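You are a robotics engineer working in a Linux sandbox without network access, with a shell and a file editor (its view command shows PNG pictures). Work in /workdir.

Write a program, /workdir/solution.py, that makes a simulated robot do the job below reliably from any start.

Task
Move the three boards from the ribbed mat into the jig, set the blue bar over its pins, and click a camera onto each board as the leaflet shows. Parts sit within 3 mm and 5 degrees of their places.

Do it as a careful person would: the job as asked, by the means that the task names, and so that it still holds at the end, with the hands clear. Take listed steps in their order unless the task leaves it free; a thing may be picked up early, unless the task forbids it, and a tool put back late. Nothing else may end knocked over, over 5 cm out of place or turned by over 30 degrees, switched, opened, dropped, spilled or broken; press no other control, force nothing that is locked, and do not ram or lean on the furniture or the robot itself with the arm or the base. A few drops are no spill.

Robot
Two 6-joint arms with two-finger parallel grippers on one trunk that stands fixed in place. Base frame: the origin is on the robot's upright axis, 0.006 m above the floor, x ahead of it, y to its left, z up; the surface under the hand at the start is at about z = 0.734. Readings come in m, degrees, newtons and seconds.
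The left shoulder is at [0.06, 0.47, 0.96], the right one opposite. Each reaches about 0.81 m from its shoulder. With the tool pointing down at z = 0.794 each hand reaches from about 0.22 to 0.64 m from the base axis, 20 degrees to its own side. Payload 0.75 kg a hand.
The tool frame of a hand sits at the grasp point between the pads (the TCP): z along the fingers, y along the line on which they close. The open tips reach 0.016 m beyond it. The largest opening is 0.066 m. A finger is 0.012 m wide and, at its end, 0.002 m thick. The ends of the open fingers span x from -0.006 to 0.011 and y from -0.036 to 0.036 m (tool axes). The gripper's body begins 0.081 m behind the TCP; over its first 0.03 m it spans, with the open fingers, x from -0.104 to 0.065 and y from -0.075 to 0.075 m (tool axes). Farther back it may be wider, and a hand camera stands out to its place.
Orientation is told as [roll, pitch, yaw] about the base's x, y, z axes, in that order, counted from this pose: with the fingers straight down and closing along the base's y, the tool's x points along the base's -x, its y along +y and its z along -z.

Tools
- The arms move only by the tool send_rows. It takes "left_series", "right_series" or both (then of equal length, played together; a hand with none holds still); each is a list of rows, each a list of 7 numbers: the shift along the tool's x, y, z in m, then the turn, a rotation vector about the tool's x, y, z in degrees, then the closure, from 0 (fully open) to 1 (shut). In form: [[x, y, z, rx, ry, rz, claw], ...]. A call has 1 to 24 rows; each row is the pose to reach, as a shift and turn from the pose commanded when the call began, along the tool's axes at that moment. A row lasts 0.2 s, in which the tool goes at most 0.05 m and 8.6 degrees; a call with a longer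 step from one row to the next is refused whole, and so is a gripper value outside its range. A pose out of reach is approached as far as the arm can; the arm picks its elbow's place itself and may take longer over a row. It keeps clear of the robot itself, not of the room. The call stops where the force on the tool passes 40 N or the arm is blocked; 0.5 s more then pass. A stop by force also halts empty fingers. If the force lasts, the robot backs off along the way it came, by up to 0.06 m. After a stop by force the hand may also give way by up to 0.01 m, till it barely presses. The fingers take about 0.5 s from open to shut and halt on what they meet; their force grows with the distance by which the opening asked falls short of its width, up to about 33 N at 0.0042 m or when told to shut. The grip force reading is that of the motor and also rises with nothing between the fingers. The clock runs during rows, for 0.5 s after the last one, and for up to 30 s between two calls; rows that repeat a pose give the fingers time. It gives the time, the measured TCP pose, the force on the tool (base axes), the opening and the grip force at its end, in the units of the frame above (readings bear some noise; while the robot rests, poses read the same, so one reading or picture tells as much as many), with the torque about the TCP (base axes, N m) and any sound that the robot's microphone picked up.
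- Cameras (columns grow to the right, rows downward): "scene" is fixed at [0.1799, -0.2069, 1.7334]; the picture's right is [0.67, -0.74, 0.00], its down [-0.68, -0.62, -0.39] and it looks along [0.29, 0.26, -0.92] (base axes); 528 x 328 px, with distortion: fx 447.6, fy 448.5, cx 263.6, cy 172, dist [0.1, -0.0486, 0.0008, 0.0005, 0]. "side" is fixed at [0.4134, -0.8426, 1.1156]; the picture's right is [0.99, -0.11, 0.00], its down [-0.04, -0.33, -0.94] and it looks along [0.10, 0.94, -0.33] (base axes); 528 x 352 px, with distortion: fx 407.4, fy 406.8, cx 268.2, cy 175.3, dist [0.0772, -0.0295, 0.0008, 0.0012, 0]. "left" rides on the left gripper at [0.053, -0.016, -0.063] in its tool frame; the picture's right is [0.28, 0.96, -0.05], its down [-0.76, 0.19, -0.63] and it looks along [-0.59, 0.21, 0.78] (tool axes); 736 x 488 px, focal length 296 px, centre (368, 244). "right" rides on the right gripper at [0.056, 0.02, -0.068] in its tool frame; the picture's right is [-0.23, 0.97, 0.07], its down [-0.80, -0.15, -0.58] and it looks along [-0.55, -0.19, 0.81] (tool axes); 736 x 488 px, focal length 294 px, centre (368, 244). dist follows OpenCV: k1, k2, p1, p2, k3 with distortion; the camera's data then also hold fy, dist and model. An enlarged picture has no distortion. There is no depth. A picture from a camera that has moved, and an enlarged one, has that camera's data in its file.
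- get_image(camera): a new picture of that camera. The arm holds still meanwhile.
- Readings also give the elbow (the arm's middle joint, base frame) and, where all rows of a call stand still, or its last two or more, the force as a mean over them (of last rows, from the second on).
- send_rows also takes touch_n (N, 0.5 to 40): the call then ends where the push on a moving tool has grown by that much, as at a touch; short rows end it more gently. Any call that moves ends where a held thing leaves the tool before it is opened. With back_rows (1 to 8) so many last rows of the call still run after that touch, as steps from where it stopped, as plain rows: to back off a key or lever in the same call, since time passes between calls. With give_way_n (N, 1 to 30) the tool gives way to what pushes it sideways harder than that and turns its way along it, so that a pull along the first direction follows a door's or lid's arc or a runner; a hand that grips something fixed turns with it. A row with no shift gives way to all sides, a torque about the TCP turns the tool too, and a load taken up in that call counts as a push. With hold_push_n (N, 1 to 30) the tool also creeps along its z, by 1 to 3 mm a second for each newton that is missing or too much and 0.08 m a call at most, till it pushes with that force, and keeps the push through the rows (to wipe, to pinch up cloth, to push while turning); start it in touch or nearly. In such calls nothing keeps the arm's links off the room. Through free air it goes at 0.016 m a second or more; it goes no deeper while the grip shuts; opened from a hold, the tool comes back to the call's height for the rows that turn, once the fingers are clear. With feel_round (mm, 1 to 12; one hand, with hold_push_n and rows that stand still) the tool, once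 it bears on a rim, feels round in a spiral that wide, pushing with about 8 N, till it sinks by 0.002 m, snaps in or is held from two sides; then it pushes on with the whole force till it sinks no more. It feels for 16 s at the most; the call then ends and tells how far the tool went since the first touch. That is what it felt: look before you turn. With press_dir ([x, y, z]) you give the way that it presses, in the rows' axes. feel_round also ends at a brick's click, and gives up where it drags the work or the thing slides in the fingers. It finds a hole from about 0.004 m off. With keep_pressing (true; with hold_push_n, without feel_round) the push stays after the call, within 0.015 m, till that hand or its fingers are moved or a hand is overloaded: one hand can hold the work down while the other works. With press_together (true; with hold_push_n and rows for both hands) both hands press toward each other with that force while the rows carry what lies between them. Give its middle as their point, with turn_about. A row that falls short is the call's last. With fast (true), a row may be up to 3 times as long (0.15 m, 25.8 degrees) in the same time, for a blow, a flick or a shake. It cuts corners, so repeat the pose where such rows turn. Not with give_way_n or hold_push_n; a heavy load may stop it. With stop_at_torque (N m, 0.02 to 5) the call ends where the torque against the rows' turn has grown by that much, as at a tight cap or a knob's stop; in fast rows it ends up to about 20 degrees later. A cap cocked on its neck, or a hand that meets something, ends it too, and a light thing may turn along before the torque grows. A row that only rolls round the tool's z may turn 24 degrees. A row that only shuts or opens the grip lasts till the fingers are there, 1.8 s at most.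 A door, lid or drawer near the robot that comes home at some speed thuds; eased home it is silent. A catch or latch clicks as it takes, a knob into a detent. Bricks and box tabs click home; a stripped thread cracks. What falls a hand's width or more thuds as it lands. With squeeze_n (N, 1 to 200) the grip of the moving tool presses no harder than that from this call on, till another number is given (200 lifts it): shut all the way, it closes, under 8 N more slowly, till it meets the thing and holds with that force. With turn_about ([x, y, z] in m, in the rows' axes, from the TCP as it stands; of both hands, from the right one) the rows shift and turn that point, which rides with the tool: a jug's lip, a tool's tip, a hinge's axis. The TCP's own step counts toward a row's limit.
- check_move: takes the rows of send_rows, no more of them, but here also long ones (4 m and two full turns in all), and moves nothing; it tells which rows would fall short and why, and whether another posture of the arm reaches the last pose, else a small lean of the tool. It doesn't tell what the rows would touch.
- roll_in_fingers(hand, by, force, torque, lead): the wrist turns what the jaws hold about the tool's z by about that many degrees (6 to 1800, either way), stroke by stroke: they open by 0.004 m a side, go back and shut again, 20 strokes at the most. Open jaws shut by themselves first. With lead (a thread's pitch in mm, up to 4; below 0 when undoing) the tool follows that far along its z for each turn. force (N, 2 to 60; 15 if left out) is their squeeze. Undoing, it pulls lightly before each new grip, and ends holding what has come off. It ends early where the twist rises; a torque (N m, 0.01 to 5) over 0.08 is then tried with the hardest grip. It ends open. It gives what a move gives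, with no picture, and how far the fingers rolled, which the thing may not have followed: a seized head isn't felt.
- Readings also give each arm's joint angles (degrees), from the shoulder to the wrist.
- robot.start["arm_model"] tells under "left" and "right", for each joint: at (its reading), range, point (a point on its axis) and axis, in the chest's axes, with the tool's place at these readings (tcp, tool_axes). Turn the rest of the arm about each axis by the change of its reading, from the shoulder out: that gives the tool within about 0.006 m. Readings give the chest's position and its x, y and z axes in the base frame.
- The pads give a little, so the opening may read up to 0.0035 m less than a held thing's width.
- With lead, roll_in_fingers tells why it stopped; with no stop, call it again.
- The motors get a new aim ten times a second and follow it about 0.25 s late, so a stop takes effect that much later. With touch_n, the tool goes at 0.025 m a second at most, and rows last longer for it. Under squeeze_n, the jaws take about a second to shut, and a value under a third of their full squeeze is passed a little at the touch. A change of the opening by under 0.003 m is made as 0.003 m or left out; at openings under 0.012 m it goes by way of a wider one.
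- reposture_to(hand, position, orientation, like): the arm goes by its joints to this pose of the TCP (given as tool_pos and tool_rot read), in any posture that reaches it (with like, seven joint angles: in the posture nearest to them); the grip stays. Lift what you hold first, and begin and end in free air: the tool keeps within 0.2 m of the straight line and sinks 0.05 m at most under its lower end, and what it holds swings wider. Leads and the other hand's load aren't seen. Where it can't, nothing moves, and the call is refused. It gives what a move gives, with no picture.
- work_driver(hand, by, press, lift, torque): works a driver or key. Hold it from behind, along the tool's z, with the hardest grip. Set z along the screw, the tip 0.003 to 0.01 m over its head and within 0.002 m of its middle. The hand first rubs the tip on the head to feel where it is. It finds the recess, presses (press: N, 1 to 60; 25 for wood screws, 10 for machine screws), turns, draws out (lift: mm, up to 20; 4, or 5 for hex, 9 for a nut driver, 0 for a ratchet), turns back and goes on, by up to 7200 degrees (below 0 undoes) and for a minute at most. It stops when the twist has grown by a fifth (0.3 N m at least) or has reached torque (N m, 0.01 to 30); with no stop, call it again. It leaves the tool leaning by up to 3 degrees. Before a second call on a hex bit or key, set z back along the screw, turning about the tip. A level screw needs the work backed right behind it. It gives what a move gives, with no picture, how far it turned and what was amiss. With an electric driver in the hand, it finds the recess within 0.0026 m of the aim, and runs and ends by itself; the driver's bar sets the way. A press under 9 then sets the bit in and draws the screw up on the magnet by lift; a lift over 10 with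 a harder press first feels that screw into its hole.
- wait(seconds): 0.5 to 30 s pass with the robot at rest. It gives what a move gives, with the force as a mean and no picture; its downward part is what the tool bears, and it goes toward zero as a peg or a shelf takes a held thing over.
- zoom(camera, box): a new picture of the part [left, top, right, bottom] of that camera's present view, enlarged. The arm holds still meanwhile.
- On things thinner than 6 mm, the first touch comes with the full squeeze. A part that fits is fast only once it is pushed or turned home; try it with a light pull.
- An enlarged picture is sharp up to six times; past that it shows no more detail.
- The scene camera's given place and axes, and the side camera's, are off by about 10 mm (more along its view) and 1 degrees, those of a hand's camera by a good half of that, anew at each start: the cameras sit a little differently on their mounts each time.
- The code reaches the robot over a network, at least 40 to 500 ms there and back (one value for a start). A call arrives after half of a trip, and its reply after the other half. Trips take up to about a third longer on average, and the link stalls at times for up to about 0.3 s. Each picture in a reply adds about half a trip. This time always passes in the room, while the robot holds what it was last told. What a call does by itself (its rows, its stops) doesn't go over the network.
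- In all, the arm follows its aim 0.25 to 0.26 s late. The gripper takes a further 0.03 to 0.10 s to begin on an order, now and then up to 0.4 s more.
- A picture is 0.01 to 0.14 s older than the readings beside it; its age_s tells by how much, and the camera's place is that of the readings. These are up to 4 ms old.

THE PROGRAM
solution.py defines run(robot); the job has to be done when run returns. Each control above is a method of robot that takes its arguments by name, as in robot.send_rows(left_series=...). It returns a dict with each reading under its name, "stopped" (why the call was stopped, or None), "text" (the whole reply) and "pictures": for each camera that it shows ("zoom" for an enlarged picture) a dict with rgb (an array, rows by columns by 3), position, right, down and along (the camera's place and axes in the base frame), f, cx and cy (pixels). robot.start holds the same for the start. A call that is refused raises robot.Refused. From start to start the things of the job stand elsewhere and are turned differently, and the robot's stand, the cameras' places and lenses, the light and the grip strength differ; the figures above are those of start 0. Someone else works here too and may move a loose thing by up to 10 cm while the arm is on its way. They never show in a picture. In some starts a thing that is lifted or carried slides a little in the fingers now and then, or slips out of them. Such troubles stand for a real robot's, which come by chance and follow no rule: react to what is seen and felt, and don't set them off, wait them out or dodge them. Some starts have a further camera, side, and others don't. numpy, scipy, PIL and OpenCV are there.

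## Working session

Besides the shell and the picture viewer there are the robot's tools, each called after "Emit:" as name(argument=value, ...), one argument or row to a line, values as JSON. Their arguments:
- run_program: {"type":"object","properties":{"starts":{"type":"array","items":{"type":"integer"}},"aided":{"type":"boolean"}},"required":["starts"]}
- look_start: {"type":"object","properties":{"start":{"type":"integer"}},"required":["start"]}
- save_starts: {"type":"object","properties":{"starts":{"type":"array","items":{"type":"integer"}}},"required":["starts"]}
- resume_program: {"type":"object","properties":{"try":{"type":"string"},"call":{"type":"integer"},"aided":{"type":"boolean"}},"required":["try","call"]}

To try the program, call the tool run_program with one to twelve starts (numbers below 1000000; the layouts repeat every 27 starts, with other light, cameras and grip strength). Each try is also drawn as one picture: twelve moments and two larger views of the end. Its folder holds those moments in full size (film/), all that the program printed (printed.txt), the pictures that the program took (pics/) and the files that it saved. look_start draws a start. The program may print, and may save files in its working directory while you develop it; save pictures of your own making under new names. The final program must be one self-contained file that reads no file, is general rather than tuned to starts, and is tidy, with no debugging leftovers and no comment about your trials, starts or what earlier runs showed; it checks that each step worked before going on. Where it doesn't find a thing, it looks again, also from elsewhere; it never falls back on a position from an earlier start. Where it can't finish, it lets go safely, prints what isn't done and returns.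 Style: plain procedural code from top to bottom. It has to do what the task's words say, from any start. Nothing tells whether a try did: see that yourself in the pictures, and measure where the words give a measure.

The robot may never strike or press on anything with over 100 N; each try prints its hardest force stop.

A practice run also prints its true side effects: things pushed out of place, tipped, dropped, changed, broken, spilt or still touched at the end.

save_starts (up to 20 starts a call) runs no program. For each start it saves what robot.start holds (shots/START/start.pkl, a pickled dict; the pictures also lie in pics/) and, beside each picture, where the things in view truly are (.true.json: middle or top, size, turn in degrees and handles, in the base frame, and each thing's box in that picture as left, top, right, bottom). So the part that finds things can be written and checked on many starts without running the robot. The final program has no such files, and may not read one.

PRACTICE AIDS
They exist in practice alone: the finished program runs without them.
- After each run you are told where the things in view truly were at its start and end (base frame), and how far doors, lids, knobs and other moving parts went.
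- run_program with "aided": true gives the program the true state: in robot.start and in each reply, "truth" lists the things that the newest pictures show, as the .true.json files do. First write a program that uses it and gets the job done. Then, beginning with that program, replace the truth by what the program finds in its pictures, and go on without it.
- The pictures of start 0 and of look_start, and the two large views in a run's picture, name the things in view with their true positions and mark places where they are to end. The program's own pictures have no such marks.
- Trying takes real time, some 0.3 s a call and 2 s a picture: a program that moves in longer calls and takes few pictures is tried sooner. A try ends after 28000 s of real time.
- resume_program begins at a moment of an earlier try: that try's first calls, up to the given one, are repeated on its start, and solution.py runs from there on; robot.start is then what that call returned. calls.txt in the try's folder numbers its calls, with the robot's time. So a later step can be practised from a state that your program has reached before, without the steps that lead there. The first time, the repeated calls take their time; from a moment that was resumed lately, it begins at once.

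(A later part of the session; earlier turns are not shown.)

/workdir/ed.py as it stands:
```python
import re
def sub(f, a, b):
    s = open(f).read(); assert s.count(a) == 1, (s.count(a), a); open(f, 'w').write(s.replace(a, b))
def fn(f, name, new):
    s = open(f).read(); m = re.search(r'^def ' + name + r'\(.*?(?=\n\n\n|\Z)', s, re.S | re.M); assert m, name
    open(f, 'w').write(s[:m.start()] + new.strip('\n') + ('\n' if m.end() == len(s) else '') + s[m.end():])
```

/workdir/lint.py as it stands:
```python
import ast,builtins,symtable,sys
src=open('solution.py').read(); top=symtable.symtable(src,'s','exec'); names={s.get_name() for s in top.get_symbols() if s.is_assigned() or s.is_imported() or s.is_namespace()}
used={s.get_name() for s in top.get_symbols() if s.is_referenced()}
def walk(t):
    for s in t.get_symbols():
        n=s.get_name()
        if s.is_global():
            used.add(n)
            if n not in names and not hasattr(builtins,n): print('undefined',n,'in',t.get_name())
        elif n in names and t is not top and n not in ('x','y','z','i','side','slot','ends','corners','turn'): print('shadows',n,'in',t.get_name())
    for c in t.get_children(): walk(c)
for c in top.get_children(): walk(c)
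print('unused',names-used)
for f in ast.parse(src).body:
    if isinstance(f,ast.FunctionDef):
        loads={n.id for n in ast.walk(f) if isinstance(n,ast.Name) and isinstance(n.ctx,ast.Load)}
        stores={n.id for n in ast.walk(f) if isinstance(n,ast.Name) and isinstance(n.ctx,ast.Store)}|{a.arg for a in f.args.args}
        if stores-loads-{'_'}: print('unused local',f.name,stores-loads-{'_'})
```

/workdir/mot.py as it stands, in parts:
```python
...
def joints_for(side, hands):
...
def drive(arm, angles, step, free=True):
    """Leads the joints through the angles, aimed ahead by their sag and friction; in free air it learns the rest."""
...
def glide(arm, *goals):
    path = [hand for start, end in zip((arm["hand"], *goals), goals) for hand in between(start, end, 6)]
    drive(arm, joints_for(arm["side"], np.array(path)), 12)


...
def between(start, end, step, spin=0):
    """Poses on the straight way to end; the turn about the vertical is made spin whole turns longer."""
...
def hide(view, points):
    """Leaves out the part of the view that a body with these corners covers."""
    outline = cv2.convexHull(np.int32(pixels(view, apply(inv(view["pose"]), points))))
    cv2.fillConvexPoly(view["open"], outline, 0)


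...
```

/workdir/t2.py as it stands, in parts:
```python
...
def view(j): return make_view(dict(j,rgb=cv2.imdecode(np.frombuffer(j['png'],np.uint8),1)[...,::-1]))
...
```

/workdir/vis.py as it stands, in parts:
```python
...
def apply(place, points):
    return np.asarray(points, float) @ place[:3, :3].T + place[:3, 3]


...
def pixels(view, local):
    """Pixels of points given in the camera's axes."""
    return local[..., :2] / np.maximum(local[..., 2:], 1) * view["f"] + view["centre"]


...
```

```bash
cd /workdir && python - <<'E'
from ed import *
sub('mot.py','''    path = [hand for start, end in zip((arm["hand"], *goals), goals) for hand in between(start, end, 6)]
    drive(arm, joints_for(arm["side"], np.array(path)), 12)''','''    hands = [hand for start, end in zip((arm["hand"], *goals), goals) for hand in between(start, end, 6)]
    drive(arm, joints_for(arm["side"], np.array(hands)), 12)''')
sub('mot.py','''    outline = cv2.convexHull(np.int32(pixels(view, apply(inv(view["pose"]), points))))
    cv2.fillConvexPoly(view["open"], outline, 0)''','''    hull = cv2.convexHull(np.int32(pixels(view, apply(inv(view["pose"]), points))))
    cv2.fillConvexPoly(view["open"], hull, 0)''')
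E
python build.py && python lint.py; cat vis.py; cat build.py; cat brief.sh kp.sh lg.sh
```

```text
1520 lines
unused {'run'}
"""Puts three terminal boards into the jig, sets the bar over its pins and clicks a camera onto each board.

All things are found and measured by fitting their edges in pictures of the hand cameras. The arms are soft and read
their poses some millimetres wrong, so each thing is steered to its seat by what the carrying hand itself sees.
A step that does not work out raises Mishap; the thing is then looked for anew and the step is tried again.
Lengths are in mm and angles in degrees; a pose or place is a 4x4 matrix.
"""
from itertools import product

import cv2
import numpy as np
from numpy.linalg import inv, norm
from scipy.spatial.transform import Rotation

# ---------------------------------------------------------------- poses


def pose(position=(0, 0, 0), turn=(0, 0, 0)):
    """The pose with that position and rotation vector."""
    place = np.eye(4)
    place[:3, :3] = Rotation.from_rotvec(turn, degrees=True).as_matrix()
    place[:3, 3] = position
    return place


def from_axes(axes, position):
    return pose(1000 * np.array(position), Rotation.from_matrix(np.transpose(axes)).as_rotvec(degrees=True))


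def raised(place, height):
    return pose((0, 0, height)) @ place


def turn_of(place):
    return Rotation.from_matrix(place[:3, :3]).as_rotvec(degrees=True)


def yaw_of(place):
    return np.degrees(np.arctan2(place[1, 0], place[0, 0]))


def apply(place, points):
    return np.asarray(points, float) @ place[:3, :3].T + place[:3, 3]


def distance(one, other):
    return norm((one - other)[:3, 3])


def corners_of(box):
    """The corners of a box given as x0, x1, y0, y1, z0, z1."""
    return np.array(list(product(box[:2], box[2:4], box[4:])))


# ---------------------------------------------------------------- shapes of the things
# A shape is a list of edge samples: point, direction, height of the foot below it, tint.
# The tint is the change of colour met when crossing the edge from its right to its left.

TINTS = np.float32([(.4, .4, .4), (-.4, -.4, -.4), (.5, .5, -1), (1, 0, -1),
                    (-1, 0, 1), (0, -1, 1), (0, -.2, 1), (.4, -.9, 1)])
LIGHT, DARK, YELLOW, ORANGE, STEEL, BLUE, SKY, ROYAL = range(8)


def line(start, end, tint, step, foot=None):
    start, end = np.array(start, float), np.array(end, float)
    count = max(1, int(norm(end - start) / step))
    points = start + (end - start) * np.arange(1, count + 1)[:, None] / (count + 1)
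    feet = points[:, 2] if foot is None else np.full(count, foot)
    return np.c_[points, np.tile((end - start) / norm(end - start), (count, 1)), feet, np.full(count, tint)]


def path(corners, tint, step):
    return np.vstack([line(start, end, tint, step) for start, end in zip(corners, corners[1:])])


def patch(x0, x1, y0, y1, z, tint, step, foot=None, sides=(0, 1, 2, 3)):
    corners = [(x0, y0, z), (x1, y0, z), (x1, y1, z), (x0, y1, z), (x0, y0, z)]
    return np.vstack([line(corners[i], corners[i + 1], tint, step, foot) for i in sides])


def disc(x, y, z, radius, tint, count, foot=None):
    angles = np.arange(count) * 2 * np.pi / count
    return np.array([(x + radius * cos, y + radius * sin, z, -sin, cos, 0, z if foot is None else foot, tint)
                     for cos, sin in zip(np.cos(angles), np.sin(angles))])


def white_frame(x0, x1, y0, y1, step):
    """A thin white line round a part on the board."""
    return np.vstack([patch(x0 - out, x1 + out, y0 - out, y1 + out, 0, tint, step)
                      for out, tint in ((.24, LIGHT), (-.24, DARK))])


def moved(shape, place):
    points = apply(place, shape[:, :3])
    return np.c_[points, shape[:, 3:6] @ place[:3, :3].T, shape[:, 6] + points[:, 2] - shape[:, 2], shape[:, 7]]


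def chamfered(face, crest, back):
    return (face, 0), (face, 16.2), (crest, 20.5), (back, 20.5), (back, 0)


def outline(corners, eye, tint, step):
    """The edges that bound a convex body as seen from eye."""
    shadow = (corners - eye)[:, :2] / (eye[2] - corners[:, 2:])
    ring = corners[cv2.convexHull(np.float32(shadow), returnPoints=False)[:, 0]]
    return path([*ring, ring[0]], tint, step)


def bar_face(half):
    return np.vstack([patch(-148, 148, -half, half, 0, ROYAL, 3, sides=(0, 2)),
                      patch(-151.8, 151.8, -half, half, 0, ROYAL, 1, sides=(1, 3))])


def fingers_shape(width):
    corners = np.array([(12, 12.6, -9), (7.04, 1.66, 16), (7.04, .06, 16), (-2.94, .06, 16), (-17.06, 3.9, -24)])
    return np.vstack([path(((corners + (0, width / 2, 0)) * (1, side, 1))[::side], DARK, 0.8) for side in (1, -1)])


# A board's x runs from its keypad to its printer; z = 0 is its top face.
BOARD_ROUGH = np.vstack([
    patch(-60.8, -28.8, -30.1, 30.7, .5, LIGHT, 3), disc(46.5, 16.5, 4.5, 12.1, YELLOW, 24, foot=.6),
    disc(46.5, 16.5, 4.75, 9.85, STEEL, 20), patch(45, 53.5, -20.1, -11.9, 3.6, LIGHT, 3)])
BOARD_FINE = np.vstack(
    [disc(-33.1 - 7.6 * i, y, .67, 1, DARK, 8) for i in range(4) for y in (22, 7.8, -6.8, -21)]
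    + [disc(-22.5, y, 0, 1.69, LIGHT, 12) for y in np.arange(-17, 19, 5)]
    + [disc(x, y, 0, 2.65, LIGHT, 16) for x, y in ((57.5, -23.1), (5.5, 27), (2.5, -26.5), (-25, 25.5), (-25.5, -24))]
    + [white_frame(-18, 26, -17, 24, 2), white_frame(28.38, 34.19, -13.84, -1.19, 1)])
# A camera module's x runs from its plug to its head, under whose middle the origin lies.
MODULE_EDGES = np.vstack([
    disc(0, 0, 4.44, 3.27, DARK, 36, foot=4), disc(0, 0, 4.44, 1.33, BLUE, 12),
    patch(-15.86, -14.91, -7.4, 2.37, .79, LIGHT, .45), patch(-13.3, -5, -3.02, 3.02, .26, ORANGE, .6, sides=(0, 2)),
    line((-7.53, 2.3, .37), (-7.53, -2.3, .37), BLUE, .6),
    line((-13.5, -2.8, .79), (-13.5, 2.8, .79), STEEL, .6, foot=.26)])
MODULE_BACK_EDGES = np.vstack([
    patch(-3.5, 4.2, -4.2, 4.2, 4.44, LIGHT, .6, sides=(0, 1, 2)),
    path([(x, y, 4.44) for x, y in ((-5.05, 3), (-6.7, 1.8), (-6.7, -1.8), (-5.05, -3))], STEEL, .4),
    path([(x, y, 4.15) for x, y in ((-6, 3), (-13.5, 3), (-13.5, 8), (-17.45, 8), (-17.45, -3), (-6, -3))],
         ORANGE, .6)])
# The jig's x runs along the slots, away from the pins; z = 0 is the top of its plate.
SLOTS = (92, 0, -92)
JIG_EDGES = np.vstack(
    [patch(-105.7, 105.7, -155.7, 155.7, 0, ORANGE, 6, foot=-7.6)]
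    + [patch(-87.6, 98, y - 21.8, y + 21.8, 9.7, STEEL, 6, foot=0, sides=(0, 1, 2)) for y in SLOTS])
JIG_POSTS = [np.array(corners) * (1, side, 1) + (0, slot, 0) for slot in SLOTS for side in (1, -1) for corners in (
    *([(x, y, z) for x in ends for y, z in chamfered(30.9, 33.5, 36.6)] for ends in ((-67.8, -58.7), (2.1, 14.2))),
    [(x, y, z) for x, z in chamfered(24.7, 27.6, 29.8) for y in (27.9, 35)],
    [(x, y, z) for x, z in chamfered(-91.2, -94.3, -97.3) for y in (16, 25.1)])]
# The bar's x runs along it; z = 0 is whichever face is on top.
BAR_EDGES = np.vstack([bar_face(7.7), disc(-142, 0, 0, 4.72, DARK, 28), disc(142, 0, 0, 4.72, DARK, 28)])
BAR_SIDE_EDGES = np.vstack(
    [bar_face(5.7)] + [patch(x - 15, x + 15, -10.8, -6, -2, DARK, 1, foot=-14, sides=(0, 1, 3)) for x in SLOTS])
BAR_BACK_EDGES = np.vstack([BAR_EDGES] + [patch(x - 15, x + 15, -6, 6, 5, DARK, 1, foot=0) for x in SLOTS])
REST_EDGES = patch(-48, 48, -52, 52, 0, LIGHT, 4)
SAMPLE_CARD_EDGES = patch(-95, 69, -38, 46, -3, YELLOW, 3)

# ---------------------------------------------------------------- finding shapes in pictures
# A view is a picture with its camera's pose and lens; "open" marks the pixels that nothing known hides.

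NARROWING = np.array([3, 2, 1.4, 1, 1])


def make_view(picture):
    return {"pose": from_axes([picture["right"], picture["down"], picture["along"]], picture["position"]),
            "f": picture["f"], "centre": np.array([picture["cx"], picture["cy"]]) - 0.5,
            "rgb": cv2.GaussianBlur(picture["rgb"].astype(np.float32), (0, 0), 0.7),
            "open": np.ones(picture["rgb"].shape[:2], np.uint8)}


def pixels(view, local):
    """Pixels of points given in the camera's axes."""
    return local[..., :2] / np.maximum(local[..., 2:], 1) * view["f"] + view["centre"]


def sample(image, at):
    at = at.astype(np.float32)
    return cv2.remap(image, at[..., 0], at[..., 1], cv2.INTER_LINEAR)


def count_shown(view, place, edges):
    return sample(view["open"], pixels(view, apply(inv(view["pose"]) @ place, edges[None, :, :3]))).sum()


def silhouette(shape, eye):
    """Edge points as seen from eye: a side that faces it shows its foot."""
    points = shape[:, :3].copy()
    facing = np.cross(eye - points, shape[:, 3:6])[:, 2] > 0
    points[facing, 2] = shape[facing, 6]
    return points


def in_linear_light(strips):
    """Undoes the camera's gamma, by which blur makes the bright, narrow bar look wider and thus nearer."""
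    level = strips.mean((1, 2), keepdims=True) + 10
    return level / 2.2 * (strips / level) ** 2.2


def match_edges(view, shape, place, reach):
    """Looks across each edge of the shape for the step in colour that belongs to it."""
    to_camera = inv(view["pose"]) @ place
    points = silhouette(shape, inv(to_camera)[:3, 3])
    local = apply(to_camera, points)
    at = pixels(view, local)
    shown = (sample(view["open"], at[None])[0] > 0) & (local[:, 2] > 10)
    points, local, at, shape = points[shown], local[shown], at[shown], shape[shown]
    if not shown.any():
        return points, at, at, np.zeros(0, bool)
    along = pixels(view, local + 0.1 * shape[:, 3:6] @ to_camera[:3, :3].T) - at
    along /= norm(along, axis=1, keepdims=True)
    across = np.c_[along[:, 1], -along[:, 0]]
    span = int(np.clip(reach * view["f"] / np.median(local[:, 2]), 2, 40)) + 2
    steps = np.arange(-span, span + 1)
    crossings = at[:, None] + steps[:, None] * across[:, None]
    strip = sum(sample(view["rgb"], crossings + k * along[:, None]) for k in (-1, 0, 1)) / 3
    if np.mean(shape[:, 7] == ROYAL) > 0.25:
        strip = in_linear_light(strip)
    rise = np.einsum("nsc,nc->ns", strip[:, 2:] - strip[:, :-2], TINTS[shape[:, 7].astype(int)])
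    before, here, after = rise[:, :-2], rise[:, 1:-1], rise[:, 2:]
    merit = np.sqrt(here * ((here >= before) & (here > after) & (here > 7))) * np.exp(-(steps[2:-2] / span) ** 2)
    best = np.arange(len(at)), merit.argmax(1)
    offset = steps[2:-2][best[1]] + (before - after)[best] / np.minimum(2 * (before - 2 * here + after)[best], -1e-6)
    return points, at + offset[:, None] * across, across, merit[best] > 0


def fit(sights, guess, reaches, leeway=(15, 15, 15, 3, 3, 10), place=None, least=0):
    """The pose at which the shapes lie on their edges in the views, and the share of the edges that was found.

    The share is of those in sight, or of the least expected. The leeway tells how far the guess may be off.
    """
    place = guess if place is None else place
    stiffness = 1 / np.square(leeway)
    for reach in reaches:
        matches = [match_edges(view, shape, place, reach) for view, shape in sights]
        for _ in range(3):
            drift = inv(guess) @ place
            normal, pull, hits = np.diag(stiffness), stiffness * np.r_[drift[:3, 3], turn_of(drift)], []
            for (view, _), (points, edge, across, found) in zip(sights, matches):
                to_camera = inv(view["pose"]) @ place
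                local = apply(to_camera, points)
                scale = view["f"] / local[:, 2]
                error = ((pixels(view, local) - edge) * across).sum(1)
                inward = -(across * local[:, :2]).sum(1) / local[:, 2]
                slope = scale[:, None] * np.c_[across, inward] @ to_camera[:3, :3]
                slope = np.c_[slope, np.radians(np.cross(points, slope))]
                spread = np.maximum(0.6, reach * scale / 2.5)
                weight = found / (1 + (error / spread) ** 2) ** 2 / (2 * spread) ** 2
                normal += slope.T @ (slope * weight[:, None])
                pull += slope.T @ (weight * error)
                hits += list(found & (abs(error) < np.maximum(1, reach * scale / 2)))
            change = -np.linalg.solve(normal, pull)
            place = place @ pose(change[:3], change[3:])
    return place, np.sum(hits) / max(len(hits), least, 60)


def best_of(results):
    return max(results, key=lambda result: result[1])


def top_view(view, frame, half, grain):
    """The picture laid on the plane z = 0 of frame: rows run along y, columns along x."""
    xs, ys = (np.arange(-n, n + 1) * grain for n in np.ceil(np.divide(half, grain)))
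    local = apply(inv(view["pose"]) @ frame, np.stack(np.broadcast_arrays(xs, ys[:, None], 0), -1))
    at = pixels(view, local)
    blur = 0.4 * grain * view["f"] / norm(view["pose"][:3, 3] - frame[:3, 3])
    shown = cv2.erode(sample(view["open"], at) * (local[..., 2] > 10), np.ones((5, 5)))
    return sample(cv2.GaussianBlur(view["rgb"], (0, 0), blur), at), shown


def scan(view, shape, guess, reach, twist, grain, count=1):
    """The likeliest poses of the shape in its plane, within reach and twist of the guess."""
    eye = apply(inv(guess), view["pose"][:3, 3])
    rim = int(norm(shape[:, :3], axis=1).max() * 1.2 / grain) + 2
    turns = np.linspace(-twist, twist, 2 * int(twist * rim / 150) + 3)
    image, shown = top_view(view, guess, np.ones(2) * reach + rim * grain, grain)
    image = cv2.GaussianBlur(image, (0, 0), 1)
    angles = np.arange(16) * np.pi / 8
    answer = {}
    for tint in np.unique(shape[:, 7]):
        down, right = np.gradient(image @ TINTS[int(tint)])
        gain = shown / (np.hypot(down, right) + 1 + image.mean(2) / 25)
        answer[tint] = [((right * np.cos(a) + down * np.sin(a)) * gain).astype(np.float32) for a in angles]
    size = np.subtract(shown.shape, 2 * rim)
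    best, best_turn = np.full(size, -1e9, np.float32), np.zeros(size)
    for turn in turns:
        turned = pose(turn=(0, 0, turn))
        points = silhouette(shape, apply(inv(turned), eye))
        points = apply(turned, [points, points + shape[:, 3:6]])
        points, onward = eye + (points - eye) * eye[2] / (eye[2] - points[..., 2:])
        cells = np.clip(np.round(points[:, :2] / grain).astype(int) + rim, 0, 2 * rim)
        facing = np.round(np.arctan2((onward - points)[:, 0], (points - onward)[:, 1]) * 8 / np.pi).astype(int) % 16
        score = np.zeros(size, np.float32)
        for (x, y), way, tint in zip(cells, facing, shape[:, 7]):
            score += answer[tint][way][y:y + size[0], x:x + size[1]]
        best_turn[score > best] = turn
        best = np.maximum(best, score)
    best -= np.float32(0.06 * best.max() * norm(np.indices(size).T / size - 0.5, axis=2).T)
    places = []
    for _ in range(count):
        y, x = np.unravel_index(best.argmax(), size)
        shift = grain * np.array([x - size[1] // 2, y - size[0] // 2, 0])
        places.append(guess @ pose(shift, (0, 0, best_turn[y, x])))
        cv2.circle(best, (int(x), int(y)), rim // 2, -1e9, -1)
    return places


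def yellow(rgb):
    red, green, blue = np.moveaxis(rgb, -1, 0)
    return (blue < 0.58 * green) & (red > 0.9 * green) & (red < 1.24 * green)


def tumbled_boards(view, bench):
    """Poses for boards that lie askew: any yellow ring may be a coin cell's, with the white keypad some way from it."""
    angles = list(product(range(-50, 51, 10), range(-48, 25, 6), range(0, 360, 3)))
    turns = Rotation.from_euler("xyz", angles, degrees=True)
    square, coin = patch(-1, 1, -1, 1, 0, LIGHT, .3)[:, :3], np.array([46.5, 16.5, 3])
    rims = [(square * (16 + out, 30 + out, 1) - (44.8, 0, 0) - coin) @ turns.inv().as_matrix() for out in (-3, 3)]
    rings, whiteness, places = cv2.dilate(np.uint8(yellow(view["rgb"])), np.ones((5, 5))), view["rgb"].min(2), []
    for ring in cv2.findContours(rings, cv2.RETR_EXTERNAL, cv2.CHAIN_APPROX_NONE)[0]:
        (middle, radius), fits = cv2.minEnclosingCircle(ring), []
        for blur in (1.5, 2.5, 3.5, 4.5):
            centre = apply(view["pose"], np.r_[middle - view["centre"], view["f"]] * 12.2 / max(radius - blur, 1))
            if -20 < centre[2] - bench < 140:
                inside, outside = (sample(whiteness, pixels(view, apply(inv(view["pose"]), centre + rim)))
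                                   for rim in rims)
                for turn in turns[np.argsort((outside - inside).clip(-60).sum(1))[:4]].as_rotvec(degrees=True):
                    fits.append(fit([(view, BOARD_ROUGH)], pose(centre, turn) @ pose(-coin), (6, 4.5, 3, 2, 1.5)))
        places += [place for place, _ in sorted(fits, key=lambda result: result[1])[-2:]]
    return places


def shape_from(eye, edges, kind):
    """The edges, with the outlines of the kind's posts, as far as none of its covers hides them from eye."""
    shape = np.vstack([edges] + [outline(post, eye, SKY, 3) for post in kind.get("posts", ())])
    for frame, box in kind.get("covers", ()):
        start, ends = apply(inv(frame), eye), apply(inv(frame), silhouette(shape, eye))
        crossings = (np.reshape(box, (3, 2)).T[:, None] - start) / (ends - start)
        entering, leaving = crossings.min(0).max(1), crossings.max(0).min(1)
        shape = shape[(entering > leaving) | (leaving > 0.999)]
    return shape


def jog(view, kind, place, share):
    """A poor fit may rest on part of the edges only, so it is tried anew, turned and moved about those."""
    eye = apply(inv(place), view["pose"][:3, 3])
    stages = [(shape_from(eye, edges, kind), grain) for edges, grain in kind["stages"]]
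    least, leeway = count_shown(view, place, stages[-1][0]), (15, 15, 10, kind["sway"], 3, 5)
    while 0.1 < share < 0.65:
        points, _, _, found = match_edges(view, stages[-1][0], place, 2 * stages[-1][1])
        pivot, results = points[found].sum(0) / max(found.sum(), 1), []
        for sign, (shift, *turn) in product((1, -1), np.diag([0.05, 2 * kind["sway"], 4, 4])):
            trial = start = place @ pose(pivot + sign * shift * (eye - pivot), sign * np.array(turn)) @ pose(-pivot)
            for shape, grain in stages:
                trial, merit = fit([(view, shape)], start, grain * NARROWING, leeway, trial, least)
            results.append((trial, merit))
        if best_of(results)[1] < share + 0.025:
            break
        place, share = best_of(results)
    return place, share


def home_in(view, kind, guesses, reach, twist):
    """Scans and fits ever finer shapes round one guess after another; gives the best pose and its share of edges."""
    along, across = np.ones(2) * reach
    stages = [stage for stage in kind["stages"][:-1] if along > 2.5 * stage[1]] + kind["stages"][-1:]
    leeway = (along, across, min(along / 3, 10), kind["sway"], 2, twist)
    results, merits = [], []
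    for guess in guesses:
        place, near = guess, (reach, twist)
        for stage, (edges, grain) in enumerate(stages):
            shape = shape_from(apply(inv(place), view["pose"][:3, 3]), edges, kind)
            place = scan(view, shape, place, *near, grain)[0]
            prior = prior if stage else place
            least = count_shown(view, guesses[0], shape) if along <= 5 else 0
            place, share = fit([(view, shape)], prior, grain * NARROWING, leeway, place, least)
            near = (2 * grain, 2)
        results.append(jog(view, kind, place, share))
        strays = [norm((inv(start) @ results[-1][0])[:3, 3] / (along, across, along)) for start in (guess, guesses[0])]
        merits.append(results[-1][1] - 0.02 * strays[0] - 0.02 * min(strays[1], 3))
        if max(merits) > 0.83 - 0.05 * min(len(results), 3):
            break
    return results[np.argmax(merits)]
import sys,base64,re
src=open('vis.py').read()+'\n\n'+open('mot.py').read().replace('from vis import *\n\n','')+'\n\n'+open('job.py').read().replace('from mot import *\n\n','')
for extra in sys.argv[1:]:
    if extra.endswith('.pkl'): src+=f"\n_STATE = {base64.b64encode(open(extra,'rb').read())!r}\n_CALL = {re.findall('[0-9]+',extra)[-1]}\n"
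    else: src+=open(extra).read()
open('solution.py','w').write(src); compile(src,'solution.py','exec'); print(len(src.split('\n')),'lines')
grep -E "^(plan|Trying|Giving|Not done|Done|check|tilt|==|The hands|Traceback)|!!" keep/$1/log.txt | cut -c1-150
for d in runs/$1_start*; do n=$(basename $d); mkdir -p keep/$n; cp -r $d/ov $d/*.pkl $d/*.txt keep/$n/ 2>/dev/null; done
awk -v a=$2 -v b=$3 '{ if (match($0, / c[0-9]+ /)) c = substr($0, RSTART + 2, RLENGTH - 3) + 0; if (c >= a && c <= b) print }' keep/$1/log.txt | cut -c1-160
```

```bash
cd /workdir && python build.py dev.py; df -h /workdir | tail -1; du -sh runs keep
```

```text
1661 lines
/dev/vda        252G   15G   67G  19% /
8.6G	runs
3.7G	keep
```

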